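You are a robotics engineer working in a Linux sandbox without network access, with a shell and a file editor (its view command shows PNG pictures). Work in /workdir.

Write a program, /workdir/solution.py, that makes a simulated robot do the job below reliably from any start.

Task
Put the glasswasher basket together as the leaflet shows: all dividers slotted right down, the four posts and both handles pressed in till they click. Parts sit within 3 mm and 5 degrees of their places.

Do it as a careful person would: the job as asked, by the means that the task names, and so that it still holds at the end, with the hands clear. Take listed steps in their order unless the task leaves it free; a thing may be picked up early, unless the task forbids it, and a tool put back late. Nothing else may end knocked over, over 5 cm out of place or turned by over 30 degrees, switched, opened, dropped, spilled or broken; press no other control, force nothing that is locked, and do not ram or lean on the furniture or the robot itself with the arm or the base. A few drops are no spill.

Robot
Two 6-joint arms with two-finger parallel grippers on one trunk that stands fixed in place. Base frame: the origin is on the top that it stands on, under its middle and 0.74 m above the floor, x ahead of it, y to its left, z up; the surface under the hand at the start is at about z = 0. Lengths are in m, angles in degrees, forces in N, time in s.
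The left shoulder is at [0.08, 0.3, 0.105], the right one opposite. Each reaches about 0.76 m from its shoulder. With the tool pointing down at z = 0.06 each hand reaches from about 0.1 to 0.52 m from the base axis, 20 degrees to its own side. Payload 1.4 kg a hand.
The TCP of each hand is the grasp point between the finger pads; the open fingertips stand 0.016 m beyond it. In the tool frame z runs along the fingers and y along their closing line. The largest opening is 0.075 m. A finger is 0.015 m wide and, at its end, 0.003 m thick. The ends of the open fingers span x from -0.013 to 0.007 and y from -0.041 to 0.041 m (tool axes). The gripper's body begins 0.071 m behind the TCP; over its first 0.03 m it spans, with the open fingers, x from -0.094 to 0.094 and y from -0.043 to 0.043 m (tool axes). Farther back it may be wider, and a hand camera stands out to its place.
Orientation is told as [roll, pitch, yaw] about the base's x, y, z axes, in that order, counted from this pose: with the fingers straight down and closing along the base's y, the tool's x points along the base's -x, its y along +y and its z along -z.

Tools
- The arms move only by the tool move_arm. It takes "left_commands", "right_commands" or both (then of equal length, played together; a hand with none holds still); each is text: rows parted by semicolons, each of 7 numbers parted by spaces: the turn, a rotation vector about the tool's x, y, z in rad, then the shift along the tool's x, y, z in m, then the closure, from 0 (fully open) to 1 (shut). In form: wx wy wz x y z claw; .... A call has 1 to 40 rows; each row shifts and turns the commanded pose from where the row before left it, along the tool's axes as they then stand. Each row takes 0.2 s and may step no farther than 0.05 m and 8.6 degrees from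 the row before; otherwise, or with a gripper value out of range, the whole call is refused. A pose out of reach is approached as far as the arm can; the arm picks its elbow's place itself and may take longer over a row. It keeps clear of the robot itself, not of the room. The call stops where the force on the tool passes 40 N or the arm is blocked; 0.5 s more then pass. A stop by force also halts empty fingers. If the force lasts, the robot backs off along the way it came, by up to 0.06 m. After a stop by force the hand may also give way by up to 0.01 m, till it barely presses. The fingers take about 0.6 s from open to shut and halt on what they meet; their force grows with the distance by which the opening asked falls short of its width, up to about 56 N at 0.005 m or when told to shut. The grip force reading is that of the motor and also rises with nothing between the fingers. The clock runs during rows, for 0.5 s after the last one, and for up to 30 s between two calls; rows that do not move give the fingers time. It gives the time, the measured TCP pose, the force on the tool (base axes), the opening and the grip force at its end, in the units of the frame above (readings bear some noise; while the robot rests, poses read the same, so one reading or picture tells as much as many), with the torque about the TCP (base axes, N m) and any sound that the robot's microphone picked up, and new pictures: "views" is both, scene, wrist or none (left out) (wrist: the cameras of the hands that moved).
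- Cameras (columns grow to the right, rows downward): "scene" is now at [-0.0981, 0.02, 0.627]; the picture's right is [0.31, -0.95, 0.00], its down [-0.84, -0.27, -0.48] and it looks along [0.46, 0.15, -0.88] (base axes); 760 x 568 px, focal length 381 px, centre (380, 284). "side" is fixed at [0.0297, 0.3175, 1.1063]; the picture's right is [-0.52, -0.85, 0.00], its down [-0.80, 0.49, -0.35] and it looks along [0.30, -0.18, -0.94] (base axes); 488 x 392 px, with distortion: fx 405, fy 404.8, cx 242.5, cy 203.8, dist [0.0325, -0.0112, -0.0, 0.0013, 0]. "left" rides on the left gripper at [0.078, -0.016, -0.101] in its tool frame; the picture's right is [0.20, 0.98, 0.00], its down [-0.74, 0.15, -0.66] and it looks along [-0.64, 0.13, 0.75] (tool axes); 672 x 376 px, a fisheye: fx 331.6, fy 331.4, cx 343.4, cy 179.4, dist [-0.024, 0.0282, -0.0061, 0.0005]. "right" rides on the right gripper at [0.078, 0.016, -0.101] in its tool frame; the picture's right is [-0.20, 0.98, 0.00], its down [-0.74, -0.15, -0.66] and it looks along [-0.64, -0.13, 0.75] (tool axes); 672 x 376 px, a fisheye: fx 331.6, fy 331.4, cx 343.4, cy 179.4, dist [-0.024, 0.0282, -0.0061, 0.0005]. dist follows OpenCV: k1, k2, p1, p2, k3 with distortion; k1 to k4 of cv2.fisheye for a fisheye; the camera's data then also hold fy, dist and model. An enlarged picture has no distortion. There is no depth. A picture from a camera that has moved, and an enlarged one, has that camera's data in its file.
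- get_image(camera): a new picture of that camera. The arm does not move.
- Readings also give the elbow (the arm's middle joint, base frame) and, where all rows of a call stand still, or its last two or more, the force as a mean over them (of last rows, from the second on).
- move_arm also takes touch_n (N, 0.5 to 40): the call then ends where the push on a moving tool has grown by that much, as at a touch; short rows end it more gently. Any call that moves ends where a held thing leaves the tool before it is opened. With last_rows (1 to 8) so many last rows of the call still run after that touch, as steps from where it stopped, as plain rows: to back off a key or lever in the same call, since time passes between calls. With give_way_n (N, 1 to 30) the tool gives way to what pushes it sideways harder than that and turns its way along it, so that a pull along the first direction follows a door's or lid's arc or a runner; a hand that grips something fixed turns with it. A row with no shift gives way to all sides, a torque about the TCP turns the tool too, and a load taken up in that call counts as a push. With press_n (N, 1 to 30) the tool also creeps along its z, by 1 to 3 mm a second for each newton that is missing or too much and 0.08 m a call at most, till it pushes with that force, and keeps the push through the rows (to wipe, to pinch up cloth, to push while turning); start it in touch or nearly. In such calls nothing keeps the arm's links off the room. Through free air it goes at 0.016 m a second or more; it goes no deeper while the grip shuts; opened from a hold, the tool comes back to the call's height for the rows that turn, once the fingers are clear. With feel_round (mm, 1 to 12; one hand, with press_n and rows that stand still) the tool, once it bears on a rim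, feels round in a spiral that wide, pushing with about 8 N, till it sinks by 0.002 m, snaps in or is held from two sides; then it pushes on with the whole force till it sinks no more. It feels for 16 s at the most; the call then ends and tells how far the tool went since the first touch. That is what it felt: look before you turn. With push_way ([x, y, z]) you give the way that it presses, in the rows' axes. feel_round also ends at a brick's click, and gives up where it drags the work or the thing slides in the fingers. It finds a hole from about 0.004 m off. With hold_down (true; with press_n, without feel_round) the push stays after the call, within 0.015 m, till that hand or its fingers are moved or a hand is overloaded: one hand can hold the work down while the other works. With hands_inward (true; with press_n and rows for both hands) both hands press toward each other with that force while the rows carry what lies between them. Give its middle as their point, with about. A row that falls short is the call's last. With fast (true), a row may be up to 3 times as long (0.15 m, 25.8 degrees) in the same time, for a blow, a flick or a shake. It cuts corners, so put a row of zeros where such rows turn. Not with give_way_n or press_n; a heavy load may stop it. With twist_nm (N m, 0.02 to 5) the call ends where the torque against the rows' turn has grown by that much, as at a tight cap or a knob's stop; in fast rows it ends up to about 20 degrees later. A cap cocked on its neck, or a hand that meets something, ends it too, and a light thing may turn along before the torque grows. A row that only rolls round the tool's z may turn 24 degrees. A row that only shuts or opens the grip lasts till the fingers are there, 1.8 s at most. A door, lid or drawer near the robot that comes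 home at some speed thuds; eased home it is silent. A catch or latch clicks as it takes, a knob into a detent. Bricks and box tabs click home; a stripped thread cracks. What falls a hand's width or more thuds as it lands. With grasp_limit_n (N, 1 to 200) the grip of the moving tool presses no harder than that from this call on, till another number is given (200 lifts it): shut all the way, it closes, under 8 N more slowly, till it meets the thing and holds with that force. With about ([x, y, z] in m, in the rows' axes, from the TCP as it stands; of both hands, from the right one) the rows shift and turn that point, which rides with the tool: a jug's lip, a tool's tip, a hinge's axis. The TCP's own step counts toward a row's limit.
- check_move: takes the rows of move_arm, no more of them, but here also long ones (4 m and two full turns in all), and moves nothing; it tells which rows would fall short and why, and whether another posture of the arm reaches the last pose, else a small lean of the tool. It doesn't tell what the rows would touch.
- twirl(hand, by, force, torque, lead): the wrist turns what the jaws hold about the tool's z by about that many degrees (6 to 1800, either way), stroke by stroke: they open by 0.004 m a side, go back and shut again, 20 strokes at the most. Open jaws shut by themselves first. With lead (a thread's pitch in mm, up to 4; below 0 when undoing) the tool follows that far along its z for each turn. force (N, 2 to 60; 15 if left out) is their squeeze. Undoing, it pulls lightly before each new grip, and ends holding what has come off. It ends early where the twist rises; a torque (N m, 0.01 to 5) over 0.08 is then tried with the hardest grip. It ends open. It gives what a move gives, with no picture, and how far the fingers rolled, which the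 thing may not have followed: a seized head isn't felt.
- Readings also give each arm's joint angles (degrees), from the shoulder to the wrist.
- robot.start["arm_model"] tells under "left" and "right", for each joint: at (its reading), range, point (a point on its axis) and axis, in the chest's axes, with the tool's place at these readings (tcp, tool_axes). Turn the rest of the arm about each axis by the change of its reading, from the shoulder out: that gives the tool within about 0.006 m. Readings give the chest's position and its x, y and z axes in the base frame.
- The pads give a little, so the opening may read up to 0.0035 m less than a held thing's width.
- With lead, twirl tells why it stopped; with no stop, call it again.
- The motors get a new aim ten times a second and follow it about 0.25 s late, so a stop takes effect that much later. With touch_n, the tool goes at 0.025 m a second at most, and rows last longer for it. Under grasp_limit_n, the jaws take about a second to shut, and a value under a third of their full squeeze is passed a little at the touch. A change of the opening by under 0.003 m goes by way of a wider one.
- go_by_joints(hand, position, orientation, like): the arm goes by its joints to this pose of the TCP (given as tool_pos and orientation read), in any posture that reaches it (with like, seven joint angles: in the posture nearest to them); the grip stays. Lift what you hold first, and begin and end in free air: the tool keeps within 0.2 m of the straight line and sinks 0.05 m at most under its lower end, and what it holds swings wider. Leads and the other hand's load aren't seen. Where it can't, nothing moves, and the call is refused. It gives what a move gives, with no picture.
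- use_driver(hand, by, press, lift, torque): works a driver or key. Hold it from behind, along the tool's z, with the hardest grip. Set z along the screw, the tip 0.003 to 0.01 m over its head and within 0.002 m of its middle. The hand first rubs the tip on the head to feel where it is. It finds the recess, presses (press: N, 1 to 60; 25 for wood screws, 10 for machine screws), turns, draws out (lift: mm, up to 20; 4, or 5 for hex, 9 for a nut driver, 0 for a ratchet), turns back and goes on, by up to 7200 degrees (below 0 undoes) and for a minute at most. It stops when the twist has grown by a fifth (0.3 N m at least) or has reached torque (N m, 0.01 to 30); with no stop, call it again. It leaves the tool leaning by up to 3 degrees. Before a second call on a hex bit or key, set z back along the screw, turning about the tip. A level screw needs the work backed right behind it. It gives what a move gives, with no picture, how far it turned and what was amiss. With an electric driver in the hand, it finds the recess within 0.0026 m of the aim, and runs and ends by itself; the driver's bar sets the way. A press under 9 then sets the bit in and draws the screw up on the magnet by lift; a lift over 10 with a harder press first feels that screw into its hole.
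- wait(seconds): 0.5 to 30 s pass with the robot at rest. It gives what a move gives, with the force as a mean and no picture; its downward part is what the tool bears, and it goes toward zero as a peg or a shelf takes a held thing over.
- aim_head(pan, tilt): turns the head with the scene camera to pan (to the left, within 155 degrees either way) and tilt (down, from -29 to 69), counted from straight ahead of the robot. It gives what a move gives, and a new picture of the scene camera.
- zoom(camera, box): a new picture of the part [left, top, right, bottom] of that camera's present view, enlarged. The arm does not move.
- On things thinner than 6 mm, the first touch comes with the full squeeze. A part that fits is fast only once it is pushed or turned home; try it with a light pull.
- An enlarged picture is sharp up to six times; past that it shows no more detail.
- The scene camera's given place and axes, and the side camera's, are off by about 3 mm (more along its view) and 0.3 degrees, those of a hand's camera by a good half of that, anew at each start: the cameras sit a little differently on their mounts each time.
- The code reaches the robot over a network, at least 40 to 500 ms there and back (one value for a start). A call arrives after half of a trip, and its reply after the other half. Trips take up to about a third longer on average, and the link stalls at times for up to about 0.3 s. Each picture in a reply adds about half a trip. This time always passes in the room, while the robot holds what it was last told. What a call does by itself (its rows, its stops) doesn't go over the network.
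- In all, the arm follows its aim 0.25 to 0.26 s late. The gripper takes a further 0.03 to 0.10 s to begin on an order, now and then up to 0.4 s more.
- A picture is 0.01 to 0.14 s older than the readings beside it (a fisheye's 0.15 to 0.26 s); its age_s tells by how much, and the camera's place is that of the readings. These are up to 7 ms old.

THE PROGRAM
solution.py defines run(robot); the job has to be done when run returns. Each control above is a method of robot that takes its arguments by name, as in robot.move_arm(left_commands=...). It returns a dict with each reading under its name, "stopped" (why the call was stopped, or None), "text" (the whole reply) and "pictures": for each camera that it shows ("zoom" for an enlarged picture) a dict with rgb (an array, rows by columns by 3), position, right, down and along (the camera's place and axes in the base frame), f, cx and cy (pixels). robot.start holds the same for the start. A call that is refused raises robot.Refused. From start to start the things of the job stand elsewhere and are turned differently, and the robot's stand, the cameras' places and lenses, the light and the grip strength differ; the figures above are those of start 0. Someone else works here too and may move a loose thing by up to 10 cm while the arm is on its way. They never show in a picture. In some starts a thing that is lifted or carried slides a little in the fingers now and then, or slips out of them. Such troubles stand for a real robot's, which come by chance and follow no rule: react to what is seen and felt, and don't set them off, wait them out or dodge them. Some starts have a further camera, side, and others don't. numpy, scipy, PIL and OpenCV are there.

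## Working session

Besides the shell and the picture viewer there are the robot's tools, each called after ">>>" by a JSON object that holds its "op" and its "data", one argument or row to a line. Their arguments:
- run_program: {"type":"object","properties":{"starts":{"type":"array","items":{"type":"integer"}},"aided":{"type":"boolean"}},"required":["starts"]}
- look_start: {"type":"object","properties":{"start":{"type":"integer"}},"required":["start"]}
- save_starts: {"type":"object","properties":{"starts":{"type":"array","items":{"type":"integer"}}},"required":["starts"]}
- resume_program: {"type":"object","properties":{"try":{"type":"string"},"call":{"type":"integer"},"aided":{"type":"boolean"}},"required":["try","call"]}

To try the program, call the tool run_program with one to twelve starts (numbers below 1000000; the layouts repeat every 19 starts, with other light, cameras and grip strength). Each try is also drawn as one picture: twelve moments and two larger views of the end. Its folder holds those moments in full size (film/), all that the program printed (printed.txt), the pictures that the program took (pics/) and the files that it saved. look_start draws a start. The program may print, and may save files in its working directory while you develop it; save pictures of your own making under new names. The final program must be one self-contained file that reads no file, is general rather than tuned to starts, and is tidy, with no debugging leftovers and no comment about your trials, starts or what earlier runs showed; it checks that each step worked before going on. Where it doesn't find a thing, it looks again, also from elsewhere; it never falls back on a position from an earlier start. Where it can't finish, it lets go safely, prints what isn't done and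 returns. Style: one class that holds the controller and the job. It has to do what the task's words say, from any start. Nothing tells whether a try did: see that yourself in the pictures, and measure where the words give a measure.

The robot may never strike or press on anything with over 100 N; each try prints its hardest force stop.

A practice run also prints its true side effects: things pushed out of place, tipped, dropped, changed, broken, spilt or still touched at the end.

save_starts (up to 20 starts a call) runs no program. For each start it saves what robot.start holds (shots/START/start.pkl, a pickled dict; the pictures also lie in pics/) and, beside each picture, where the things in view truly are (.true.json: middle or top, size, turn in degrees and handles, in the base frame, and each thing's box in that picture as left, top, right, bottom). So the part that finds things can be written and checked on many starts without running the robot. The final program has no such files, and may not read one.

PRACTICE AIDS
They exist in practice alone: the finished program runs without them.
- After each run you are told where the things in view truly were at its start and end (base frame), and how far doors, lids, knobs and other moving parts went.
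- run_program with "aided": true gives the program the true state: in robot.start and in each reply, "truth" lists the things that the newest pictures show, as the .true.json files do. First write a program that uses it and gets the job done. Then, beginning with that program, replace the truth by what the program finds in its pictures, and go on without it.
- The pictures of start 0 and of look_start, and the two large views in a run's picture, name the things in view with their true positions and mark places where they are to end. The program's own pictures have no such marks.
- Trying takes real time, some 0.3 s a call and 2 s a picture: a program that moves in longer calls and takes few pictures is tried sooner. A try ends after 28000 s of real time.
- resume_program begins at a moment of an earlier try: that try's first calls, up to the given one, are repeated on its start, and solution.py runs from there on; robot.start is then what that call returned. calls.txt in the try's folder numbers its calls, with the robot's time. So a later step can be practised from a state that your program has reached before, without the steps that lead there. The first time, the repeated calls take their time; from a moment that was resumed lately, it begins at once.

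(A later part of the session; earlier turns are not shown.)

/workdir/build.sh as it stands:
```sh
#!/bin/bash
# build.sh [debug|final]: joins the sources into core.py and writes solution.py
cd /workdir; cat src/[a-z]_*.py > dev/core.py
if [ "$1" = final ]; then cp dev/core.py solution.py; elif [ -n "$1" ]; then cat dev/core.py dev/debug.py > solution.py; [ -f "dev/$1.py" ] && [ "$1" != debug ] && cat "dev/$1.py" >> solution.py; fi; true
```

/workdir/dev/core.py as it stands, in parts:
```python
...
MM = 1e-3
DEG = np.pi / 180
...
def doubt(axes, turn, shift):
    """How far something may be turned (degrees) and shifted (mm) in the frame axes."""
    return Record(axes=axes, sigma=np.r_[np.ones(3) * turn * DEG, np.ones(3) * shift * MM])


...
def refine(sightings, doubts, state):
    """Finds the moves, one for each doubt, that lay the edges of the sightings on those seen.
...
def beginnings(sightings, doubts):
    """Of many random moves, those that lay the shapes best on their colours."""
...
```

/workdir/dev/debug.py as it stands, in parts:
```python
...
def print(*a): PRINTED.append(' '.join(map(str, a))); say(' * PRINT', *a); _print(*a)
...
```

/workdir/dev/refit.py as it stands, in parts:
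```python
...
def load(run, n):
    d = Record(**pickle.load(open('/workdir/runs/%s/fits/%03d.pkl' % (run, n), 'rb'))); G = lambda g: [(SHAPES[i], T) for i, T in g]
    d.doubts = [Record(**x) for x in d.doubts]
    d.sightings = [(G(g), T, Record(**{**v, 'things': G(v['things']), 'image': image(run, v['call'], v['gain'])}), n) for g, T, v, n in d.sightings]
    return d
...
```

```bash
cd /workdir && cp -r src src_023 && ./build.sh debug && python3 -c "print([(s,s%19) for s in (11400,11403,11404,11406,11407,11408,11410,11412,11413,11414,11417,11418)])"
```

```text
[(11400, 0), (11403, 3), (11404, 4), (11406, 6), (11407, 7), (11408, 8), (11410, 10), (11412, 12), (11413, 13), (11414, 14), (11417, 17), (11418, 18)]
```

>>> {"op": "run_program", "data": {
  "starts": [11400,11403,11404,11406,11407,11408,11410,11412,11413,11414,11417,11418]
}}

```text
start 11400: the program ran to its end; ended at 860 s after 527 calls; force stops 0; side effects: none; picture: runs/031_start11400/film.png
truly, at the start (base frame, m): glasswasher basket middle [0.302, 0.203, 0.036], turned -87.0 degrees; long divider middle [0.386, 0.543, 0.034], turned 10.0 degrees; long divider middle [0.395, 0.494, 0.034], turned 10.0 degrees; cross divider middle [0.318, -0.073, 0.034], turned -94.0 degrees; cross divider middle [0.315, -0.118, 0.034], turned -94.0 degrees; cross divider middle [0.312, -0.163, 0.034], turned -94.0 degrees; cross divider middle [0.309, -0.208, 0.034], turned -94.0 degrees; stacking post middle [0.501, -0.085, 0.052], turned -94.0 degrees; stacking post middle [0.498, -0.13, 0.052], turned -94.0 degrees; stacking post middle [0.495, -0.175, 0.052], turned -94.0 degrees; stacking post middle [0.492, -0.22, 0.052], turned -94.0 degrees; basket handle middle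 [0.291, 0.598, 0.039], turned -80.0 degrees; basket handle middle [0.459, 0.626, 0.039], turned -80.0 degrees; basket post pan middle [0.356, -0.143, 0.012], turned -94.0 degrees; glasswasher basket leaflet middle [0.605, 0.2, 0.133], turned -92.0 degrees; basket handle pan middle [0.384, 0.558, 0.012], turned -80.0 degrees
truly, at the end (base frame, m): glasswasher basket middle [0.301, 0.203, 0.036], turned -87.0 degrees; long divider middle [0.344, 0.205, 0.036], turned -87.0 degrees; long divider middle [0.26, 0.201, 0.036], turned -87.0 degrees; cross divider middle [0.297, 0.304, 0.036], turned -87.0 degrees; cross divider middle [0.304, 0.169, 0.036], turned -87.0 degrees; cross divider middle [0.3, 0.236, 0.036], turned -87.0 degrees; cross divider middle [0.307, 0.102, 0.036], turned -87.0 degrees; stacking post middle [0.423, 0.384, 0.102], turned -72.0 degrees; stacking post middle [0.161, 0.37, 0.102], turned -164.0 degrees; stacking post middle [0.179, 0.022, 0.102], turned -147.0 degrees; stacking post middle [0.442, 0.036, 0.102], turned -72.0 degrees; basket handle middle [0.311, 0.026, 0.089], turned -87.0 degrees; basket handle middle [0.292, 0.38, 0.089], turned -87.0 degrees
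Setback: the handle is not right down
Setback: the handle is not right down
seated 12

start 11403: the program ran to its end; ended at 849 s after 516 calls; force stops 0; side effects: none; picture: runs/031_start11403/film.png
truly, at the start (base frame, m): glasswasher basket middle [0.283, -0.006, 0.036], turned 171.0 degrees; long divider middle [0.355, 0.334, 0.034], turned -3.0 degrees; long divider middle [0.352, 0.284, 0.034], turned -3.0 degrees; cross divider middle [0.362, -0.273, 0.034], turned -95.0 degrees; cross divider middle [0.358, -0.318, 0.034], turned -95.0 degrees; cross divider middle [0.354, -0.363, 0.034], turned -95.0 degrees; cross divider middle [0.351, -0.408, 0.034], turned -95.0 degrees; stacking post middle [0.544, -0.288, 0.052], turned -95.0 degrees; stacking post middle [0.54, -0.333, 0.052], turned -95.0 degrees; stacking post middle [0.537, -0.378, 0.052], turned -95.0 degrees; stacking post middle [0.533, -0.422, 0.052], turned -95.0 degrees; basket handle middle [0.273, 0.408, 0.039], turned -93.0 degrees; basket handle middle [0.443, 0.4, 0.039], turned -93.0 degrees; basket handle pan middle [0.355, 0.349, 0.012], turned -93.0 degrees; basket post pan middle [0.399, -0.344, 0.012], turned -95.0 degrees; glasswasher basket leaflet middle [0.616, 0.002, 0.133], turned -92.0 degrees
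truly, at the end (base frame, m): glasswasher basket middle [0.286, -0.007, 0.036], turned 171.0 degrees; long divider middle [0.293, 0.035, 0.036], turned -9.0 degrees; long divider middle [0.279, -0.049, 0.036], turned -9.0 degrees; cross divider middle [0.386, -0.024, 0.036], turned -9.0 degrees; cross divider middle [0.319, -0.013, 0.036], turned -9.0 degrees; cross divider middle [0.253, -0.002, 0.036], turned -9.0 degrees; cross divider middle [0.186, 0.009, 0.036], turned -9.0 degrees; stacking post middle [0.093, -0.109, 0.102], turned 51.0 degrees; stacking post middle [0.437, -0.165, 0.102], turned -84.0 degrees; stacking post middle [0.135, 0.15, 0.102], turned 35.0 degrees; stacking post middle [0.479, 0.095, 0.102], turned -26.0 degrees; basket handle middle [0.461, -0.036, 0.089], turned 171.0 degrees; basket handle middle [0.111, 0.021, 0.089], turned 170.0 degrees
Setback: the handle does not go in
seated 12

start 11404: the program ran to its end; ended at 797 s after 490 calls; force stops 0; side effects: none; picture: runs/031_start11404/film.png
truly, at the start (base frame, m): glasswasher basket middle [0.299, 0.049, 0.036], turned -91.0 degrees; long divider middle [0.321, 0.374, 0.034], turned -1.0 degrees; long divider middle [0.32, 0.324, 0.034], turned -1.0 degrees; cross divider middle [0.276, -0.214, 0.034], turned -91.0 degrees; cross divider middle [0.275, -0.259, 0.034], turned -91.0 degrees; cross divider middle [0.274, -0.304, 0.034], turned -91.0 degrees; cross divider middle [0.273, -0.349, 0.034], turned -91.0 degrees; stacking post middle [0.459, -0.218, 0.052], turned -91.0 degrees; stacking post middle [0.458, -0.263, 0.052], turned -91.0 degrees; stacking post middle [0.457, -0.308, 0.052], turned -91.0 degrees; stacking post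 middle [0.456, -0.353, 0.052], turned -91.0 degrees; basket handle middle [0.237, 0.445, 0.039], turned -91.0 degrees; basket handle middle [0.407, 0.443, 0.039], turned -91.0 degrees; basket post pan middle [0.318, -0.282, 0.012], turned -91.0 degrees; basket handle pan middle [0.321, 0.389, 0.012], turned -91.0 degrees; glasswasher basket leaflet middle [0.575, 0.05, 0.133], turned -90.0 degrees
truly, at the end (base frame, m): glasswasher basket middle [0.298, 0.048, 0.036], turned -91.0 degrees; long divider middle [0.256, 0.048, 0.036], turned -91.0 degrees; long divider middle [0.341, 0.047, 0.036], turned -91.0 degrees; cross divider middle [0.299, 0.081, 0.036], turned -91.0 degrees; cross divider middle [0.297, -0.054, 0.036], turned -91.0 degrees; cross divider middle [0.3, 0.149, 0.036], turned -91.0 degrees; cross divider middle [0.298, 0.014, 0.036], turned -91.0 degrees; stacking post middle [0.169, 0.223, 0.102], turned -76.0 degrees; stacking post middle [0.427, -0.128, 0.102], turned -91.0 degrees; stacking post middle [0.164, -0.125, 0.102], turned -31.0 degrees; stacking post middle [0.432, 0.22, 0.102], turned -45.0 degrees; basket handle middle [0.296, -0.129, 0.089], turned -91.0 degrees; basket handle middle [0.301, 0.225, 0.089], turned -91.0 degrees; basket post pan middle [0.317, -0.282, 0.012], turned -91.0 degrees
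seated 12

start 11406: the program ran to its end; ended at 920 s after 478 calls; force stops 0; side effects: none; picture: runs/031_start11406/film.png
truly, at the start (base frame, m): glasswasher basket middle [0.312, 0.005, 0.036], turned -84.0 degrees; long divider middle [0.39, 0.341, 0.034], turned -1.0 degrees; long divider middle [0.389, 0.291, 0.034], turned -1.0 degrees; cross divider middle [0.331, -0.278, 0.034], turned -91.0 degrees; cross divider middle [0.33, -0.323, 0.034], turned -91.0 degrees; cross divider middle [0.329, -0.368, 0.034], turned -91.0 degrees; cross divider middle [0.328, -0.413, 0.034], turned -91.0 degrees; stacking post middle [0.514, -0.282, 0.052], turned -91.0 degrees; stacking post middle [0.513, -0.327, 0.052], turned -91.0 degrees; stacking post middle [0.512, -0.372, 0.052], turned -91.0 degrees; stacking post middle [0.511, -0.417, 0.052], turned -91.0 degrees; basket handle middle [0.306, 0.412, 0.039], turned -91.0 degrees; basket handle middle [0.476, 0.409, 0.039], turned -91.0 degrees; basket handle pan middle [0.39, 0.356, 0.012], turned -91.0 degrees; basket post pan middle [0.372, -0.346, 0.012], turned -91.0 degrees; glasswasher basket leaflet middle [0.613, 0.014, 0.133], turned -89.0 degrees
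truly, at the end (base frame, m): glasswasher basket middle [0.311, 0.004, 0.036], turned -84.0 degrees; long divider middle [0.353, 0.009, 0.036], turned -84.0 degrees; long divider middle [0.269, 0.0, 0.036], turned -84.0 degrees; cross divider middle [0.321, -0.096, 0.036], turned -84.0 degrees; cross divider middle [0.299, 0.105, 0.036], turned -84.0 degrees; cross divider middle [0.315, -0.029, 0.036], turned -84.0 degrees; cross divider middle [0.307, 0.038, 0.036], turned -84.0 degrees; stacking post middle [0.423, 0.191, 0.102], turned 6.0 degrees; stacking post middle [0.199, -0.183, 0.102], turned -84.0 degrees; stacking post middle [0.162, 0.163, 0.102], turned 81.0 degrees; stacking post middle [0.461, -0.155, 0.102], turned -86.0 degrees; basket handle middle [0.292, 0.18, 0.089], turned -84.0 degrees; basket handle middle [0.33, -0.172, 0.089], turned -84.0 degrees
seated 12

start 11407: the program ran to its end; ended at 699 s after 435 calls; force stops 0; side effects: none; picture: runs/031_start11407/film.png
truly, at the start (base frame, m): glasswasher basket middle [0.346, -0.092, 0.036], turned -90.0 degrees; long divider middle [0.394, 0.245, 0.034], turned -4.0 degrees; long divider middle [0.39, 0.195, 0.034], turned -4.0 degrees; cross divider middle [0.36, -0.374, 0.034], turned -92.0 degrees; cross divider middle [0.359, -0.419, 0.034], turned -92.0 degrees; cross divider middle [0.358, -0.464, 0.034], turned -92.0 degrees; cross divider middle [0.356, -0.509, 0.034], turned -92.0 degrees; stacking post middle [0.543, -0.379, 0.052], turned -92.0 degrees; stacking post middle [0.542, -0.424, 0.052], turned -92.0 degrees; stacking post middle [0.541, -0.469, 0.052], turned -92.0 degrees; stacking post middle [0.539, -0.514, 0.052], turned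 -92.0 degrees; basket handle middle [0.314, 0.321, 0.039], turned -94.0 degrees; basket handle middle [0.484, 0.308, 0.039], turned -94.0 degrees; basket handle pan middle [0.395, 0.26, 0.012], turned -94.0 degrees; basket post pan middle [0.401, -0.443, 0.012], turned -92.0 degrees; blue tape gun middle [0.264, 0.595, 0.029], turned 5.0 degrees
truly, at the end (base frame, m): glasswasher basket middle [0.345, -0.092, 0.036], turned -90.0 degrees; long divider middle [0.303, -0.091, 0.036], turned -90.0 degrees; long divider middle [0.388, -0.092, 0.036], turned -90.0 degrees; cross divider middle [0.345, -0.058, 0.036], turned -90.0 degrees; cross divider middle [0.346, -0.193, 0.036], turned -90.0 degrees; cross divider middle [0.346, 0.01, 0.036], turned -90.0 degrees; cross divider middle [0.346, -0.125, 0.036], turned -90.0 degrees; stacking post middle [0.214, 0.083, 0.102], turned -75.0 degrees; stacking post middle [0.213, -0.265, 0.102], turned -90.0 degrees; stacking post middle [0.476, -0.266, 0.102], turned -90.0 degrees; stacking post middle [0.477, 0.082, 0.102], turned -15.0 degrees; basket handle middle [0.346, 0.085, 0.089], turned -90.0 degrees; basket handle middle [0.344, -0.269, 0.089], turned -90.0 degrees
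seated 12

start 11408: the program ran to its end; ended at 878 s after 479 calls; force stops 0; side effects: none; picture: runs/031_start11408/film.png
truly, at the start (base frame, m): glasswasher basket middle [0.288, 0.053, 0.036], turned -90.0 degrees; long divider middle [0.325, 0.398, 0.034], turned 8.0 degrees; long divider middle [0.333, 0.348, 0.034], turned 8.0 degrees; cross divider middle [0.292, -0.212, 0.034], turned -91.0 degrees; cross divider middle [0.291, -0.257, 0.034], turned -91.0 degrees; cross divider middle [0.29, -0.302, 0.034], turned -91.0 degrees; cross divider middle [0.289, -0.347, 0.034], turned -91.0 degrees; stacking post middle [0.475, -0.217, 0.052], turned -91.0 degrees; stacking post middle [0.474, -0.262, 0.052], turned -91.0 degrees; stacking post middle [0.473, -0.307, 0.052], turned -91.0 degrees; stacking post middle [0.471, -0.352, 0.052], turned -91.0 degrees; basket handle middle [0.231, 0.455, 0.039], turned -82.0 degrees; basket handle middle [0.399, 0.479, 0.039], turned -82.0 degrees; basket post pan middle [0.333, -0.281, 0.012], turned -91.0 degrees; basket handle pan middle [0.323, 0.413, 0.012], turned -82.0 degrees; glasswasher basket leaflet middle [0.575, 0.05, 0.133], turned -90.0 degrees
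truly, at the end (base frame, m): glasswasher basket middle [0.286, 0.051, 0.036], turned -89.0 degrees; long divider middle [0.244, 0.051, 0.036], turned -89.0 degrees; long divider middle [0.328, 0.052, 0.036], turned -89.0 degrees; cross divider middle [0.285, 0.152, 0.036], turned -89.0 degrees; cross divider middle [0.285, 0.085, 0.036], turned -90.0 degrees; cross divider middle [0.286, 0.018, 0.036], turned -90.0 degrees; cross divider middle [0.287, -0.05, 0.036], turned -90.0 degrees; stacking post middle [0.42, -0.122, 0.102], turned -89.0 degrees; stacking post middle [0.153, 0.224, 0.102], turned -75.0 degrees; stacking post middle [0.157, -0.124, 0.102], turned 59.0 degrees; stacking post middle [0.416, 0.226, 0.102], turned -28.0 degrees; basket handle middle [0.288, -0.126, 0.089], turned -89.0 degrees; basket handle middle [0.285, 0.228, 0.089], turned -89.0 degrees
seated 12

start 11410: the program ran to its end; ended at 894 s after 496 calls; force stops 0; side effects: none; picture: runs/031_start11410/film.png
truly, at the start (base frame, m): glasswasher basket middle [0.333, 0.047, 0.036], turned -93.0 degrees; long divider middle [0.389, 0.374, 0.034], turned -1.0 degrees; long divider middle [0.389, 0.324, 0.034], turned -1.0 degrees; cross divider middle [0.34, -0.211, 0.034], turned -90.0 degrees; cross divider middle [0.341, -0.256, 0.034], turned -90.0 degrees; cross divider middle [0.341, -0.301, 0.034], turned -90.0 degrees; cross divider middle [0.341, -0.346, 0.034], turned -90.0 degrees; stacking post middle [0.523, -0.21, 0.052], turned -90.0 degrees; stacking post middle [0.524, -0.255, 0.052], turned -90.0 degrees; stacking post middle [0.524, -0.3, 0.052], turned -90.0 degrees; stacking post middle [0.524, -0.345, 0.052], turned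 -90.0 degrees; basket handle middle [0.305, 0.446, 0.039], turned -91.0 degrees; basket handle middle [0.475, 0.443, 0.039], turned -91.0 degrees; basket post pan middle [0.384, -0.278, 0.012], turned -90.0 degrees; basket handle pan middle [0.39, 0.389, 0.012], turned -91.0 degrees; glasswasher basket leaflet middle [0.623, 0.057, 0.133], turned -92.0 degrees
truly, at the end (base frame, m): glasswasher basket middle [0.332, 0.046, 0.036], turned -93.0 degrees; long divider middle [0.29, 0.048, 0.036], turned -93.0 degrees; long divider middle [0.374, 0.043, 0.036], turned -93.0 degrees; cross divider middle [0.333, 0.08, 0.036], turned -93.0 degrees; cross divider middle [0.33, 0.012, 0.036], turned -93.0 degrees; cross divider middle [0.338, 0.147, 0.036], turned -93.0 degrees; cross divider middle [0.327, -0.055, 0.036], turned -93.0 degrees; stacking post middle [0.473, 0.212, 0.102], turned -62.0 degrees; stacking post middle [0.454, -0.135, 0.102], turned -169.0 degrees; stacking post middle [0.191, -0.121, 0.102], turned -93.0 degrees; stacking post middle [0.21, 0.227, 0.102], turned -18.0 degrees; basket handle middle [0.323, -0.131, 0.089], turned -93.0 degrees; basket handle middle [0.342, 0.223, 0.089], turned -93.0 degrees
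seated 12

start 11412: the program ran to its end; ended at 919 s after 439 calls; force stops 0; side effects: none; picture: runs/031_start11412/film.png
truly, at the start (base frame, m): glasswasher basket middle [0.302, -0.003, 0.036], turned -95.0 degrees; long divider middle [0.365, 0.348, 0.034], turned 0.0 degrees; long divider middle [0.365, 0.298, 0.034], turned 0.0 degrees; cross divider middle [0.33, -0.261, 0.034], turned -89.0 degrees; cross divider middle [0.331, -0.306, 0.034], turned -89.0 degrees; cross divider middle [0.331, -0.351, 0.034], turned -89.0 degrees; cross divider middle [0.332, -0.396, 0.034], turned -89.0 degrees; stacking post middle [0.513, -0.259, 0.052], turned -89.0 degrees; stacking post middle [0.514, -0.304, 0.052], turned -89.0 degrees; stacking post middle [0.514, -0.349, 0.052], turned -89.0 degrees; stacking post middle [0.515, -0.394, 0.052], turned -89.0 degrees; basket handle middle [0.28, 0.418, 0.039], turned -90.0 degrees; basket handle middle [0.45, 0.418, 0.039], turned -90.0 degrees; basket post pan middle [0.374, -0.328, 0.012], turned -89.0 degrees; basket handle pan middle [0.365, 0.363, 0.012], turned -90.0 degrees; glasswasher basket leaflet middle [0.606, 0.019, 0.133], turned -90.0 degrees
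truly, at the end (base frame, m): glasswasher basket middle [0.301, -0.004, 0.036], turned -95.0 degrees; long divider middle [0.26, 0.0, 0.036], turned -95.0 degrees; long divider middle [0.344, -0.007, 0.036], turned -95.0 degrees; cross divider middle [0.293, -0.104, 0.036], turned -95.0 degrees; cross divider middle [0.304, 0.03, 0.036], turned -95.0 degrees; cross divider middle [0.311, 0.098, 0.036], turned -95.0 degrees; cross divider middle [0.299, -0.037, 0.036], turned -95.0 degrees; stacking post middle [0.155, -0.166, 0.102], turned -65.0 degrees; stacking post middle [0.417, -0.188, 0.102], turned -96.0 degrees; stacking post middle [0.185, 0.181, 0.102], turned 70.0 degrees; stacking post middle [0.447, 0.158, 0.102], turned -20.0 degrees; basket handle middle [0.286, -0.18, 0.089], turned -95.0 degrees; basket handle middle [0.317, 0.173, 0.089], turned -95.0 degrees
seated 12

start 11413: the program ran to its end; ended at 773 s after 423 calls; force stops 0; side effects: none; picture: runs/031_start11413/film.png
truly, at the start (base frame, m): glasswasher basket middle [0.28, 0.04, 0.036], turned -85.0 degrees; long divider middle [0.336, 0.366, 0.034], turned 1.0 degrees; long divider middle [0.337, 0.316, 0.034], turned 1.0 degrees; cross divider middle [0.281, -0.215, 0.034], turned -93.0 degrees; cross divider middle [0.279, -0.26, 0.034], turned -93.0 degrees; cross divider middle [0.277, -0.305, 0.034], turned -93.0 degrees; cross divider middle [0.275, -0.35, 0.034], turned -93.0 degrees; stacking post middle [0.464, -0.224, 0.052], turned -93.0 degrees; stacking post middle [0.462, -0.269, 0.052], turned -93.0 degrees; stacking post middle [0.46, -0.314, 0.052], turned -93.0 degrees; stacking post middle [0.457, -0.359, 0.052], turned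 -93.0 degrees; basket handle middle [0.251, 0.435, 0.039], turned -89.0 degrees; basket handle middle [0.421, 0.437, 0.039], turned -89.0 degrees; basket post pan middle [0.321, -0.284, 0.012], turned -93.0 degrees; basket handle pan middle [0.336, 0.381, 0.012], turned -89.0 degrees; glasswasher basket leaflet middle [0.575, 0.05, 0.133], turned -90.0 degrees
truly, at the end (base frame, m): glasswasher basket middle [0.278, 0.04, 0.036], turned -85.0 degrees; long divider middle [0.32, 0.043, 0.036], turned -85.0 degrees; long divider middle [0.236, 0.036, 0.036], turned -85.0 degrees; cross divider middle [0.269, 0.141, 0.036], turned -85.0 degrees; cross divider middle [0.275, 0.074, 0.036], turned -85.0 degrees; cross divider middle [0.281, 0.006, 0.036], turned -85.0 degrees; cross divider middle [0.286, -0.061, 0.036], turned -85.0 degrees; stacking post middle [0.133, 0.202, 0.102], turned -71.0 degrees; stacking post middle [0.161, -0.145, 0.102], turned -161.0 degrees; stacking post middle [0.424, -0.123, 0.102], turned -86.0 degrees; stacking post middle [0.396, 0.224, 0.102], turned -25.0 degrees; basket handle middle [0.293, -0.137, 0.089], turned -85.0 degrees; basket handle middle [0.264, 0.216, 0.089], turned -85.0 degrees; basket post pan middle [0.32, -0.283, 0.012], turned -93.0 degrees
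seated 12

start 11414: the program ran to its end; ended at 914 s after 508 calls; force stops 0; side effects: none; picture: runs/031_start11414/film.png
truly, at the start (base frame, m): glasswasher basket middle [0.286, 0.005, 0.036], turned -91.0 degrees; long divider middle [0.356, 0.348, 0.034], turned -4.0 degrees; long divider middle [0.352, 0.298, 0.034], turned -4.0 degrees; cross divider middle [0.326, -0.274, 0.034], turned -94.0 degrees; cross divider middle [0.323, -0.319, 0.034], turned -94.0 degrees; cross divider middle [0.32, -0.364, 0.034], turned -94.0 degrees; cross divider middle [0.318, -0.409, 0.034], turned -94.0 degrees; stacking post middle [0.509, -0.285, 0.052], turned -94.0 degrees; stacking post middle [0.506, -0.33, 0.052], turned -94.0 degrees; stacking post middle [0.503, -0.375, 0.052], turned -94.0 degrees; stacking post middle [0.5, -0.42, 0.052], turned -94.0 degrees; basket handle middle [0.277, 0.424, 0.039], turned -94.0 degrees; basket handle middle [0.446, 0.411, 0.039], turned -94.0 degrees; basket handle pan middle [0.357, 0.363, 0.012], turned -94.0 degrees; basket post pan middle [0.365, -0.344, 0.012], turned -94.0 degrees; glasswasher basket leaflet middle [0.609, 0.009, 0.133], turned -89.0 degrees
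truly, at the end (base frame, m): glasswasher basket middle [0.285, 0.004, 0.036], turned -91.0 degrees; long divider middle [0.243, 0.005, 0.036], turned -91.0 degrees; long divider middle [0.327, 0.003, 0.036], turned -91.0 degrees; cross divider middle [0.282, -0.097, 0.036], turned -91.0 degrees; cross divider middle [0.284, -0.03, 0.036], turned -91.0 degrees; cross divider middle [0.286, 0.038, 0.036], turned -91.0 degrees; cross divider middle [0.287, 0.106, 0.036], turned -91.0 degrees; stacking post middle [0.42, 0.175, 0.102], turned 13.0 degrees; stacking post middle [0.413, -0.173, 0.102], turned -92.0 degrees; stacking post middle [0.157, 0.181, 0.102], turned 75.0 degrees; stacking post middle [0.15, -0.167, 0.102], turned -2.0 degrees; basket handle middle [0.281, -0.173, 0.089], turned -91.0 degrees; basket handle middle [0.289, 0.181, 0.089], turned -91.0 degrees
Setback: the left hand cannot be located
Setback: the left hand cannot be located
Setback: the left hand cannot be located
Setback: the left hand cannot be located
Setback: the left hand cannot be located
seated 12

start 11417: the program ran to its end; ended at 796 s after 468 calls; force stops 0; side effects: none; picture: runs/031_start11417/film.png
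truly, at the start (base frame, m): glasswasher basket middle [0.287, 0.052, 0.036], turned -92.0 degrees; long divider middle [0.396, 0.392, 0.034], turned 2.0 degrees; long divider middle [0.398, 0.342, 0.034], turned 2.0 degrees; cross divider middle [0.327, -0.208, 0.034], turned -90.0 degrees; cross divider middle [0.327, -0.253, 0.034], turned -90.0 degrees; cross divider middle [0.327, -0.298, 0.034], turned -90.0 degrees; cross divider middle [0.327, -0.343, 0.034], turned -90.0 degrees; stacking post middle [0.51, -0.208, 0.052], turned -90.0 degrees; stacking post middle [0.51, -0.253, 0.052], turned -90.0 degrees; stacking post middle [0.51, -0.298, 0.052], turned -90.0 degrees; stacking post middle [0.51, -0.343, 0.052], turned -90.0 degrees; basket handle middle [0.309, 0.459, 0.039], turned -88.0 degrees; basket handle middle [0.479, 0.465, 0.039], turned -88.0 degrees; basket post pan middle [0.37, -0.275, 0.012], turned -90.0 degrees; basket handle pan middle [0.395, 0.407, 0.012], turned -88.0 degrees; glasswasher basket leaflet middle [0.624, 0.061, 0.133], turned -88.0 degrees
truly, at the end (base frame, m): glasswasher basket middle [0.284, 0.049, 0.036], turned -92.0 degrees; long divider middle [0.326, 0.048, 0.036], turned -92.0 degrees; long divider middle [0.241, 0.051, 0.036], turned -92.0 degrees; cross divider middle [0.287, 0.151, 0.036], turned -92.0 degrees; cross divider middle [0.28, -0.052, 0.036], turned -92.0 degrees; cross divider middle [0.285, 0.084, 0.036], turned -92.0 degrees; cross divider middle [0.282, 0.016, 0.036], turned -92.0 degrees; stacking post middle [0.147, -0.12, 0.102], turned -47.0 degrees; stacking post middle [0.158, 0.228, 0.102], turned -77.0 degrees; stacking post middle [0.41, -0.129, 0.102], turned -93.0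 degrees; stacking post middle [0.421, 0.219, 0.102], turned -32.0 degrees; basket handle middle [0.278, -0.127, 0.089], turned -92.0 degrees; basket handle middle [0.289, 0.226, 0.089], turned -92.0 degrees
seated 12

start 11418: the program ran to its end; ended at 696 s after 434 calls; force stops 0; side effects: none; picture: runs/031_start11418/film.png
truly, at the start (base frame, m): glasswasher basket middle [0.317, 0.108, 0.036], turned -84.0 degrees; long divider middle [0.389, 0.446, 0.034], turned 6.0 degrees; long divider middle [0.394, 0.396, 0.034], turned 6.0 degrees; cross divider middle [0.326, -0.179, 0.034], turned -93.0 degrees; cross divider middle [0.324, -0.224, 0.034], turned -93.0 degrees; cross divider middle [0.322, -0.269, 0.034], turned -93.0 degrees; cross divider middle [0.32, -0.313, 0.034], turned -93.0 degrees; stacking post middle [0.509, -0.187, 0.052], turned -93.0 degrees; stacking post middle [0.507, -0.232, 0.052], turned -93.0 degrees; stacking post middle [0.505, -0.277, 0.052], turned -93.0 degrees; stacking post middle [0.503, -0.322, 0.052], turned -93.0 degrees; basket handle middle [0.297, 0.508, 0.039], turned -84.0 degrees; basket handle middle [0.467, 0.524, 0.039], turned -84.0 degrees; basket post pan middle [0.366, -0.248, 0.012], turned -93.0 degrees; basket handle pan middle [0.387, 0.461, 0.012], turned -84.0 degrees; glasswasher basket leaflet middle [0.616, 0.102, 0.133], turned -90.0 degrees
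truly, at the end (base frame, m): glasswasher basket middle [0.317, 0.107, 0.036], turned -84.0 degrees; long divider middle [0.274, 0.103, 0.036], turned -84.0 degrees; long divider middle [0.358, 0.112, 0.036], turned -84.0 degrees; cross divider middle [0.306, 0.208, 0.036], turned -84.0 degrees; cross divider middle [0.312, 0.141, 0.036], turned -84.0 degrees; cross divider middle [0.319, 0.074, 0.036], turned -84.0 degrees; cross divider middle [0.325, 0.007, 0.036], turned -85.0 degrees; stacking post middle [0.431, 0.293, 0.102], turned -129.0 degrees; stacking post middle [0.203, -0.078, 0.102], turned -144.0 degrees; stacking post middle [0.464, -0.053, 0.102], turned -85.0 degrees; stacking post middle [0.169, 0.268, 0.102], turned -10.0 degrees; basket handle middle [0.299, 0.284, 0.089], turned -84.0 degrees; basket handle middle [0.334, -0.069, 0.089], turned -85.0 degrees
seated 12
```

```bash
cd /workdir && head -75 runs/031_start11414/log.txt | cut -c1-190
```

```text
survey #0
park #0 left
get_in_step #0 left
  #2 l t=6 n=18 p [299.6 319.4 458.2] lag [0.5 0.7 1.8] [ 0.45 -0.79 -0.04] F [1.0, -0.7, -0.4] w 0.0751 q [-14. -31.  76.  56.  77.  -2.]  
park #2 right
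get_in_step #2 right
  #4 r t=12 n=23 p [ 301.9 -320.9  454.8] lag [-1.8  1.   5.2] [-0.04 -1.1   0.1 ] F [1.4, 0.4, -0.3] w 0.0749 q [-13. -31.  77.  56.  77.  -3.]  
find_basket #4
   fit 1 basket q=0.82 [0.82] [492] [-0.1 -0.2 -1.  -2.8  0.6 -1.7] cpu 0.03
   fit 2 basket q=0.82 [0.82] [492] [ 0.1  0.2 -1.   2.9 -0.7 -1.8] cpu 0.03
search_pan #11 
   fit 3 rack q=0.92 [0.92] [681] [ 0.2 -0.1 -1.4  4.2  4.  -2.1] cpu 0.05
search_pan #15 
   fit 4 rack q=0.97 [0.97] [929] [-0.3 -0.  -0.5  2.  -0.3 -1.2] cpu 0.07
calibrate #18 left
  #19 l t=30 n=23 p [235.6  69.5 165.3] lag [-1.99  3.84 -5.3 ] [ 1.45  0.74 -0.22] F [0.7, 0.4, 1.7] w 0.0751 q [52.  3. 91. 74. 90.  0.]  
   fit 5 basket q=0.33 [0.33] [390] [ 3.   1.5 -2.7 -0.3  3.6  0.8] cpu 0.42
  #21 l t=33 n=5 p [209.3 102.8 159.7] lag [0.  2.3 0.3] [ 0.02 -0.36 -0.13] F [0.8, -2.1, 2.9] w 0.0751 q [ 53.  -4. 100.  75.  90.   0.]  
   fit 6 basket q=0.34 [0.34] [383] [ 3.3  2.  -1.5 -1.9  0.5  0.4] cpu 0.54
  #23 l t=36 n=5 p [233.2  74.2 158.5] lag [ 0.41 -0.86  1.5 ] [-0.91 -0.46 -0.15] F [1.7, -2.5, 1.7] w 0.0751 q [ 53.  -5. 101.  65.  90.   0.]  
   fit 7 basket q=0.34 [0.34] [368] [-0.8  6.3 -1.4  3.5  2.4  7. ] cpu 0.38
 * PRINT Setback: the left hand cannot be located
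recover #24
park #24 left
  #25 l t=42 n=18 p [300.3 319.5 457.1] lag [-0.2  0.6  2.9] [-0.25 -0.9   0.52] F [0.8, -0.2, 0.4] w 0.0751 q [-14. -31.  76.  56.  76.  -3.]  
park #25 right
   fit 8 basket q=0.82 [0.82] [492] [ 0.  0.  0. -0.  0.  0.] cpu 0.04
survey #26
park #26 left
park #26 right
find_basket #26
   fit 9 basket q=0.83 [0.83] [492] [-0.   0.  -1.   0.2  2.2 -0. ] cpu 0.04
   fit 10 basket q=0.82 [0.82] [492] [ 0.   0.  -1.   0.2 -2.8 -0. ] cpu 0.03
   fit 11 rack q=0.95 [0.95] [680] [ 0.2 -0.1  0.  -0.2 -0.1 -2. ] cpu 0.05
   fit 12 rack q=0.97 [0.97] [925] [-0.4 -0.1  0.   0.2 -0.1 -1.4] cpu 0.07
calibrate #34 left
  #35 l t=53 n=23 p [236.6  71.8 164.5] lag [-3.    1.49 -4.5 ] [ 1.47  0.39 -0.57] F [0.6, 1.1, 1.3] w 0.0751 q [52.  3. 91. 74. 89.  0.]  
   fit 13 basket q=0.33 [0.33] [383] [-0.9  6.1 -1.7 -3.7 -0.9  4.9] cpu 0.36
  #37 l t=56 n=5 p [209.6 103.4 159.5] lag [-0.3   1.66  0.5 ] [ 0.1  -0.3  -0.43] F [1.6, -1.3, 2.1] w 0.0751 q [ 52.  -4. 100.  74.  90.   0.]  
   fit 14 basket q=0.41 [0.41] [376] [-0.3  6.4 -1.7 -1.5  1.8  2.1] cpu 0.49
  #39 l t=59 n=5 p [234.4  74.4 160. ] lag [-0.8  -1.11  0.  ] [-0.99 -0.52 -0.25] F [3.0, -2.7, 2.3] w 0.0751 q [ 52.  -5. 101.  65.  90.   0.]  
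   fit 15 basket q=0.48 [0.48] [239] [ -9.6   5.3   1.    9.7  -1.8 -17.4] cpu 0.39
 * PRINT Setback: the left hand cannot be located
recover #40
park #40 left
  #41 l t=64 n=18 p [302.9 319.5 452.6] lag [-2.8  0.6  7.4] [ 0.1  -1.5   0.29] F [0.0, -0.4, -1.6] w 0.0751 q [-13. -31.  77.  56.  77.  -3.]  
park #41 right
   fit 16 basket q=0.81 [0.81] [492] [-0.  0.  0. -0.  0. -0.] cpu 0.04
survey #42
park #42 left
park #42 right
find_basket #42
   fit 17 basket q=0.83 [0.83] [492] [-0.   0.  -1.   0.2 -2.8  0. ] cpu 0.03
   fit 18 basket q=0.81 [0.81] [492] [-0.  -0.  -1.   0.2  2.2 -0. ] cpu 0.04
   fit 19 rack q=0.96 [0.96] [678] [ 0.2 -0.1  0.  -0.2 -0.1 -1.7] cpu 0.06
   fit 20 rack q=0.97 [0.97] [923] [-0.4 -0.1 -0.   0.1  0.  -1.5] cpu 0.07
calibrate #50 left
  #51 l t=76 n=23 p [235.8  69.8 164.5] lag [-2.17  3.56 -4.5 ] [ 1.55  0.45 -0.26] F [-0.5, 0.5, 0.9] w 0.0751 q [52.  4. 91. 74. 89.  0.]  
   fit 21 basket q=0.35 [0.35] [387] [-0.9  6.2 -1.7  1.4  3.3  3.5] cpu 0.43
  #53 l t=79 n=5 p [208.8 102.4 159.3] lag [0.52 2.72 0.7 ] [ 0.2  -0.59 -0.27] F [1.7, -2.0, 2.0] w 0.0751 q [ 53.  -4. 100.  74.  90.   0.]  
   fit 22 basket q=0.40 [0.4] [366] [-0.8  6.2 -1.6  1.3  2.2  3.4] cpu 0.40
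  #55 l t=82 n=5 p [232.7  73.9 158.7] lag [ 0.93 -0.54  1.3 ] [-0.87 -0.67 -0.27] F [1.8, -3.1, 2.3] w 0.0751 q [ 53.  -5. 101.  65.  90.   0.]  
   fit 23 basket q=0.39 [0.39] [329] [-0.6  6.4 -1.6 -9.4 -7.4 10.7] cpu 0.46
 * PRINT Setback: the left hand cannot be located
recover #56
park #56 left
  #57 l t=88 n=18 p [302.7 318.4 451.2] lag [-2.6  1.7  8.8] [ 0.05 -1.5   0.79] F [0.9, -0.7, -1.9] w 0.0751 q [-13. -31.  78.  55.  76.  -3.]  
park #57 right
   fit 24 basket q=0.81 [0.81] [492] [ 0.   0.   0.  -0.   0.1 -0. ] cpu 0.04
survey #58
park #58 left
park #58 right
find_basket #58
   fit 25 basket q=0.81 [0.81] [492] [-0.   0.  -1.   0.2  2.2 -0. ] cpu 0.03
   fit 26 basket q=0.83 [0.83] [492] [ 0.   0.  -1.   0.2 -2.7  0. ] cpu 0.05
```

```bash
cd /workdir && grep -n "calibrate\|hand \[" runs/031_start11414/log.txt | head -12 | cut -c1-200; grep -A3 "calibrate" runs/031_start11414/log.txt | tail -12 | cut -c1-200; cd dev && OMP_NUM_THREADS=1 python3 refit.py 031_start11414 5 6 7 13 14 15
```

```text
15:calibrate #18 left
36:calibrate #34 left
57:calibrate #50 left
78:calibrate #66 left
99:calibrate #82 left
120:calibrate #98 left
123:  hand [5.24 3.31 1.82] [ 2.72 24.94 -3.96] e [-0.7  0.6  0.8  2.1  0.8  0.6  1.9  0.7  0.4  0.3  1.1  0.4 -0.2  0.5 -0.1]
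126:calibrate #101 right
129:  hand [-3.32  2.8   2.31] [ 2.31 -8.59 -2.72] e [-0.1  0.5  0.5  1.4 -0.3 -1.1  1.3  0.1  0.4 -0.5  0.9  0.6 -0.2 -0.2 -0.1]
137:  hand [-1.52  5.83  1.75] [-5.7   0.55 -8.53] e [-0.5  0.8  1.1  2.3  0.2  1.1  3.1  1.  -0.   0.3 -1.  -0.5 -0.2  0.5  0.1]
143:  hand [-1.59  5.79  1.45] [-5.8  -1.16 -8.55] e [-0.5  0.8  1.1  2.3  0.1  1.   3.1  0.9 -0.1  0.3 -0.9 -0.6 -0.2  0.5  0.1]
157:  hand [6.05 3.12 1.78] [  5.06  28.25 -10.5 ] e [-0.6  0.7  1.3  2.3  0.2  1.   3.3  1.1 -0.   0.2 -1.2 -0.5 -0.2 -0.  -0.1]
   fit 37 basket q=0.38 [0.38] [339] [ -6.2   5.   -0.6  14.2   6.  -11. ] cpu 0.43
  #85 l t=125 n=5 p [208.8 102.3 160.2] lag [ 0.5   2.77 -0.2 ] [ 0.16 -0.37 -0.22] F [1.1, -0.8, 1.1] w 0.0751 q [ 53.  -4. 100.  75.  90.   0.]  
--
calibrate #98 left
  #99 l t=145 n=23 p [235.4  69.5 165.9] lag [-1.77  3.8  -5.9 ] [ 1.65  0.65 -0.48] F [0.2, 0.6, 0.8] w 0.0751 q [52.  3. 91. 74. 90.  0.]  
   fit 45 basket q=0.79 [0.79] [385] [-1.   6.2 -1.7 18.4 17.5  0.1] cpu 0.18
  hand [5.24 3.31 1.82] [ 2.72 24.94 -3.96] e [-0.7  0.6  0.8  2.1  0.8  0.6  1.9  0.7  0.4  0.3  1.1  0.4 -0.2  0.5 -0.1]
--
calibrate #101 right
  #102 r t=157 n=21 p [236.  -53.5 165. ] lag [-0.39 -1.74 -5.  ] [-1.38  0.14  0.22] F [-0.3, -1.6, 1.5] w 0.0749 q [54.  7. 88. 75. 89.  0.]  
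   fit 46 basket q=0.67 [0.67] [377] [-0.8  4.4 -2.2  6.  -6.9  1.5] cpu 0.32
  hand [-3.32  2.8   2.31] [ 2.31 -8.59 -2.72] e [-0.1  0.5  0.5  1.4 -0.3 -1.1  1.3  0.1  0.4 -0.5  0.9  0.6 -0.2 -0.2 -0.1]
5 0.3282051282051282 0.3282051282051282 [0.33]
6 0.3368146214099217 0.3368146214099217 [0.34]
7 0.33967391304347827 0.33967391304347827 [0.34]
13 0.33159268929503916 0.33159268929503916 [0.33]
14 0.40691489361702127 0.40691489361702127 [0.41]
15 0.4811715481171548 0.4811715481171548 [0.48]
```

View /tmp/m.png

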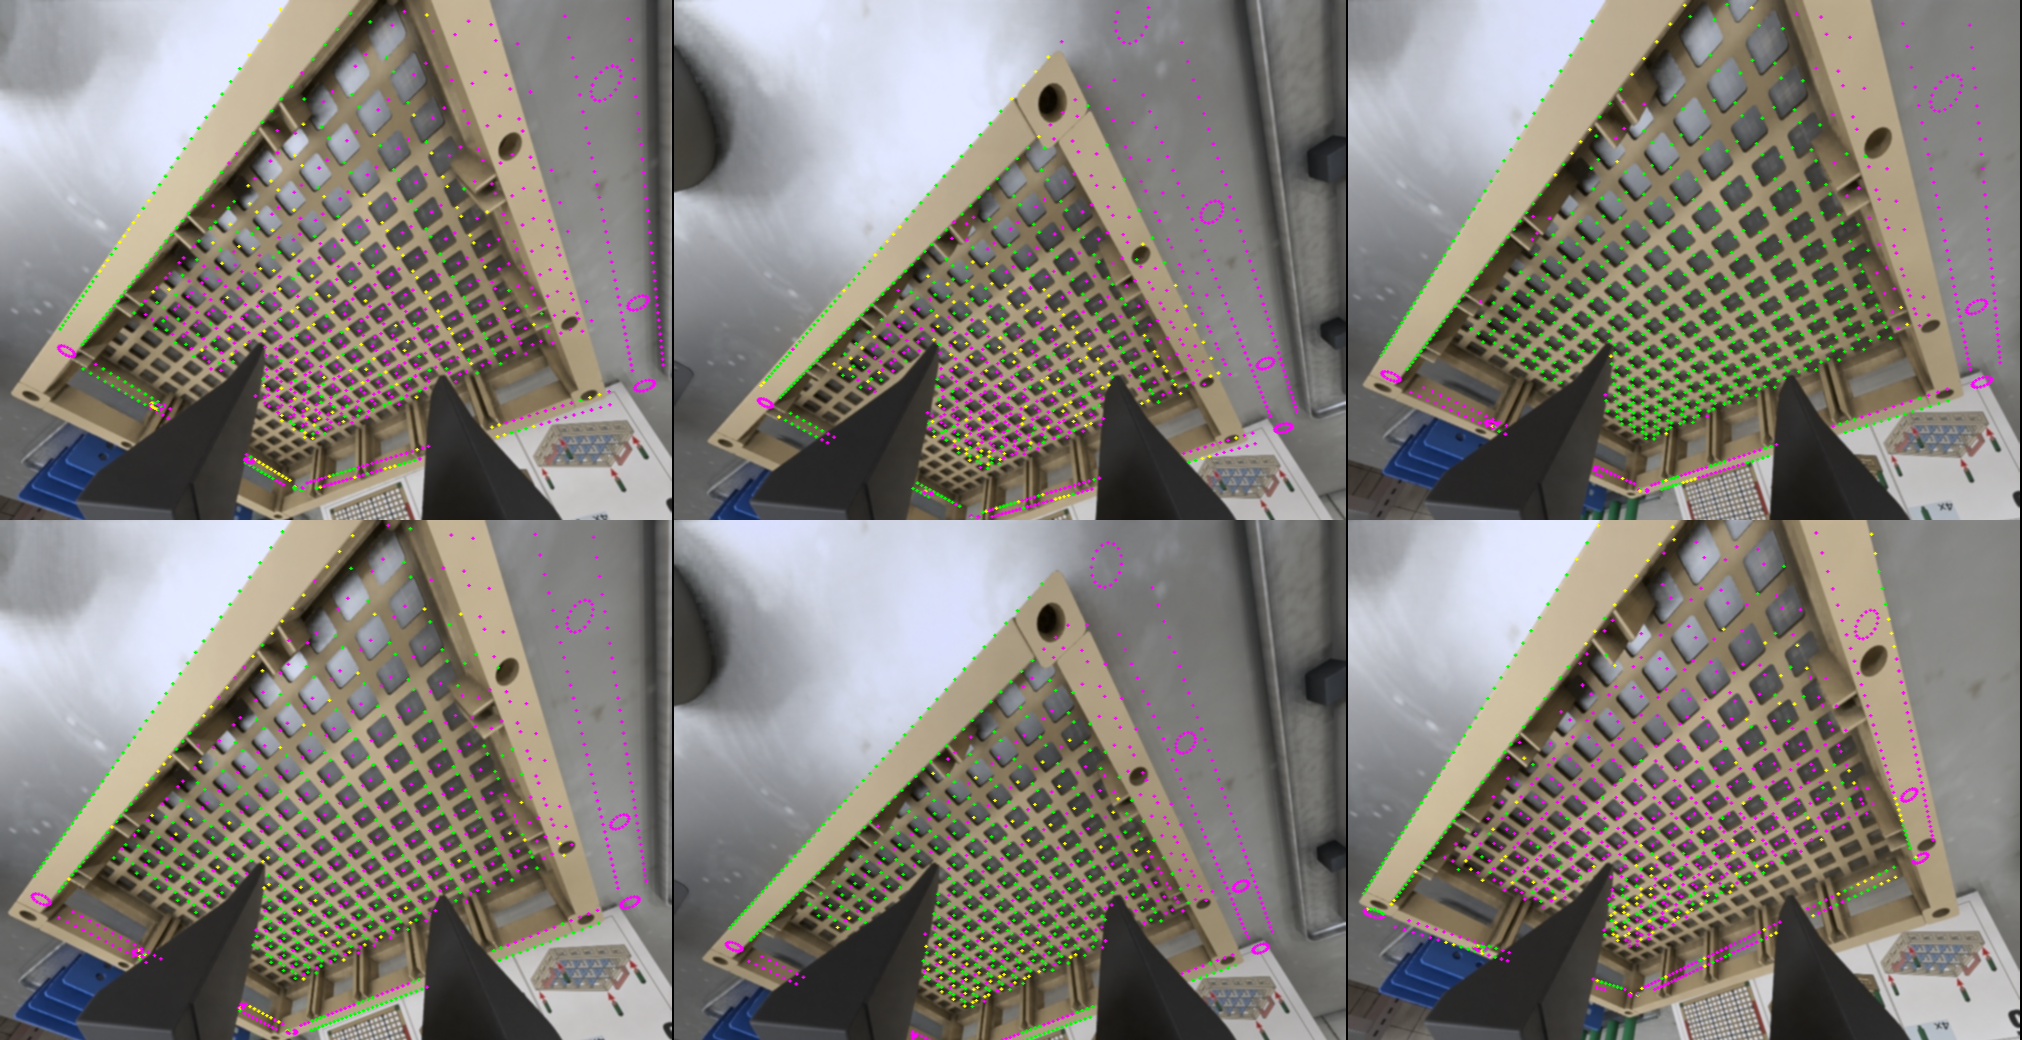

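```bash
cd /workdir/dev && cat > cal0.py <<'EOF'
# truth for the first calibration pictures by a heavy search
from refit import *
from multiprocessing import Pool
def one(run):
    out=[]
    for f in sorted(glob.glob('/workdir/runs/%s/fits/[0-9]*.pkl'%run))[:50]:
        d=pickle.load(open(f,'rb'))
        if len(d['sightings'])!=1 or d['sightings'][0][3][0]!=-1 or d['doubts'][0]['sigma'][0]<2.9*DEG: continue
        k=int(os.path.basename(f)[:-4])
        try: d=load(run,k)
        except Exception as e: continue
        tool=d.doubts[0].axes; D=[doubt(tool,4,20)]; best=refine(d.sightings,D,d.state)
        if best.quality<.8:
            for t,s in ((3,8),(3,14),(4,18)):
                for st in beginnings(d.sightings,[doubt(tool,t,s)])[:10]:
                    best=max(best,refine(d.sightings,D,st),key=lambda r:r.quality)
            B=d.sightings[0][1]
            for _ in range(2):
              for i,j in product((-1,0,1),repeat=2):
                st=best.state.copy(); st[0,3:]+=tool[:3,:3].T@B[:3,:3]@(i*.0225,j*.021,0)
                best=max(best,refine(d.sightings,D,st),key=lambda r:r.quality)
        out.append((run,k,d.quality,best.quality,best.state[0],np.linalg.norm(best.state[0,3:]-d.state[0,3:])/MM))
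    return out
if __name__=='__main__':
    runs=[os.path.basename(r) for p in sys.argv[1:] for r in sorted(glob.glob('/workdir/runs/%s_*'%p))]
    O=sum(Pool(2).map(one,runs,1),[]); pickle.dump(O,open('/tmp/cal.pkl','wb')); print(len(O))
    for o in O:
        if o[3]<.75 or o[5]>2: print(o[0],int(o[0].split('start')[1])%19,o[1],'%.2f %.2f'%o[2:4],np.round(np.r_[o[4][:3]/DEG,o[4][3:]/MM],1),'%.1f'%o[5])
    S=np.array([np.r_[o[4][:3]/DEG,o[4][3:]/MM] for o in O if '11414' not in o[0]]); print(S.mean(0),S.std(0),np.abs(S).max(0)); print(np.corrcoef(S.T))
EOF
OMP_NUM_THREADS=1 timeout 570 python3 cal0.py 025 026 027 028 029 030 031
```

```text
163
025_start111 16 6 0.60 0.79 [ 0.2 -1.3  1.1 -1.  11.2 -1.6] 15.4
025_start130 16 6 0.69 0.77 [ 0.6 -1.1  1.4 -1.9 13.7  1.7] 5.4
025_start166570 16 6 0.72 0.72 [ 0.6 -1.3  1.3 -3.4  3.3  0. ] 0.0
025_start168 16 6 0.68 0.68 [ 0.5 -1.2  1.2 -0.5  5.6 -1.6] 0.0
025_start92 16 6 0.58 0.77 [ 0.8 -1.4  1.1 -3.1  9.5  1.3] 13.6
026_start1916 16 6 0.63 0.63 [ 0.6 -1.3  1.4 -0.2  8.   1. ] 0.0
027_start3816 16 6 0.64 0.64 [ 0.6 -1.3  1.1  1.4 11.4 -0.3] 0.0
028_start5754 16 6 0.61 0.71 [ 0.8 -1.1  1.2 -4.1 12.1  0.4] 12.1
028_start5773 16 6 0.75 0.75 [ 0.7 -1.4  1.4 -0.4  4.7 -1.2] 0.0
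029_start7616 16 6 0.71 0.72 [ 0.6 -1.4  1.2 -3.5  5.9 -0. ] 0.0
030_start9516 16 6 0.73 0.73 [ 0.5 -1.2  1.1 -4.1  3.6  2.8] 0.0
031_start11403 3 5 0.71 0.71 [ -0.1  -2.9   0.9 -10.3  -9.1  -0.5] 0.0
031_start11414 14 5 0.33 0.80 [-0.9  6.2 -1.6 18.5 17.4  0.2] 23.4
031_start11414 14 6 0.34 0.91 [-0.8  6.2 -1.4 18.7 16.   0. ] 25.8
031_start11414 14 7 0.34 0.79 [-0.8  6.3 -1.4 20.2 16.4  1.3] 22.5
031_start11414 14 13 0.33 0.80 [-0.9  6.1 -1.7 18.2 17.4  0.3] 28.9
031_start11414 14 14 0.41 0.91 [-0.8  6.2 -1.7 18.6 17.   0.3] 25.2
031_start11414 14 15 0.48 0.78 [-0.8  6.3 -1.6 20.3 17.   1.2] 28.5
031_start11414 14 21 0.35 0.79 [-0.9  6.2 -1.7 18.6 17.4 -0.1] 22.5
031_start11414 14 22 0.40 0.91 [-0.8  6.2 -1.6 18.7 16.4  0.3] 22.6
031_start11414 14 23 0.39 0.78 [-0.8  6.3 -1.6 20.3 17.1  1.1] 39.7
031_start11414 14 29 0.36 0.77 [-0.9  6.1 -1.7 18.2 17.2 -0. ] 22.4
031_start11414 14 30 0.39 0.91 [-0.8  6.2 -1.6 18.5 16.5  0.4] 24.9
031_start11414 14 31 0.36 0.79 [-0.8  6.3 -1.5 20.4 17.2  1.2] 33.1
031_start11414 14 37 0.38 0.78 [-1.   6.1 -1.7 18.4 17.4  0.2] 16.6
031_start11414 14 38 0.39 0.91 [-0.8  6.2 -1.5 18.2 16.4  0.2] 22.6
031_start11414 14 39 0.36 0.79 [-0.8  6.3 -1.4 20.3 16.3  1.4] 24.4
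031_start11414 14 46 0.67 0.67 [-0.8  4.4 -2.2  6.  -6.9  1.5] 0.0
[ 0.2   0.22 -0.02  1.96  1.26  0.11] [1.23 2.07 1.95 4.53 7.15 2.37] [ 2.53  6.32  4.39 12.59 17.84  8.7 ]
[[ 1.   -0.14 -0.29 -0.24 -0.2  -0.1 ]
 [-0.14  1.   -0.22  0.67  0.13  0.37]
 [-0.29 -0.22  1.   -0.11  0.31 -0.08]
 [-0.24  0.67 -0.11  1.    0.12 -0.05]
 [-0.2   0.13  0.31  0.12  1.    0.06]
 [-0.1   0.37 -0.08 -0.05  0.06  1.  ]]
```

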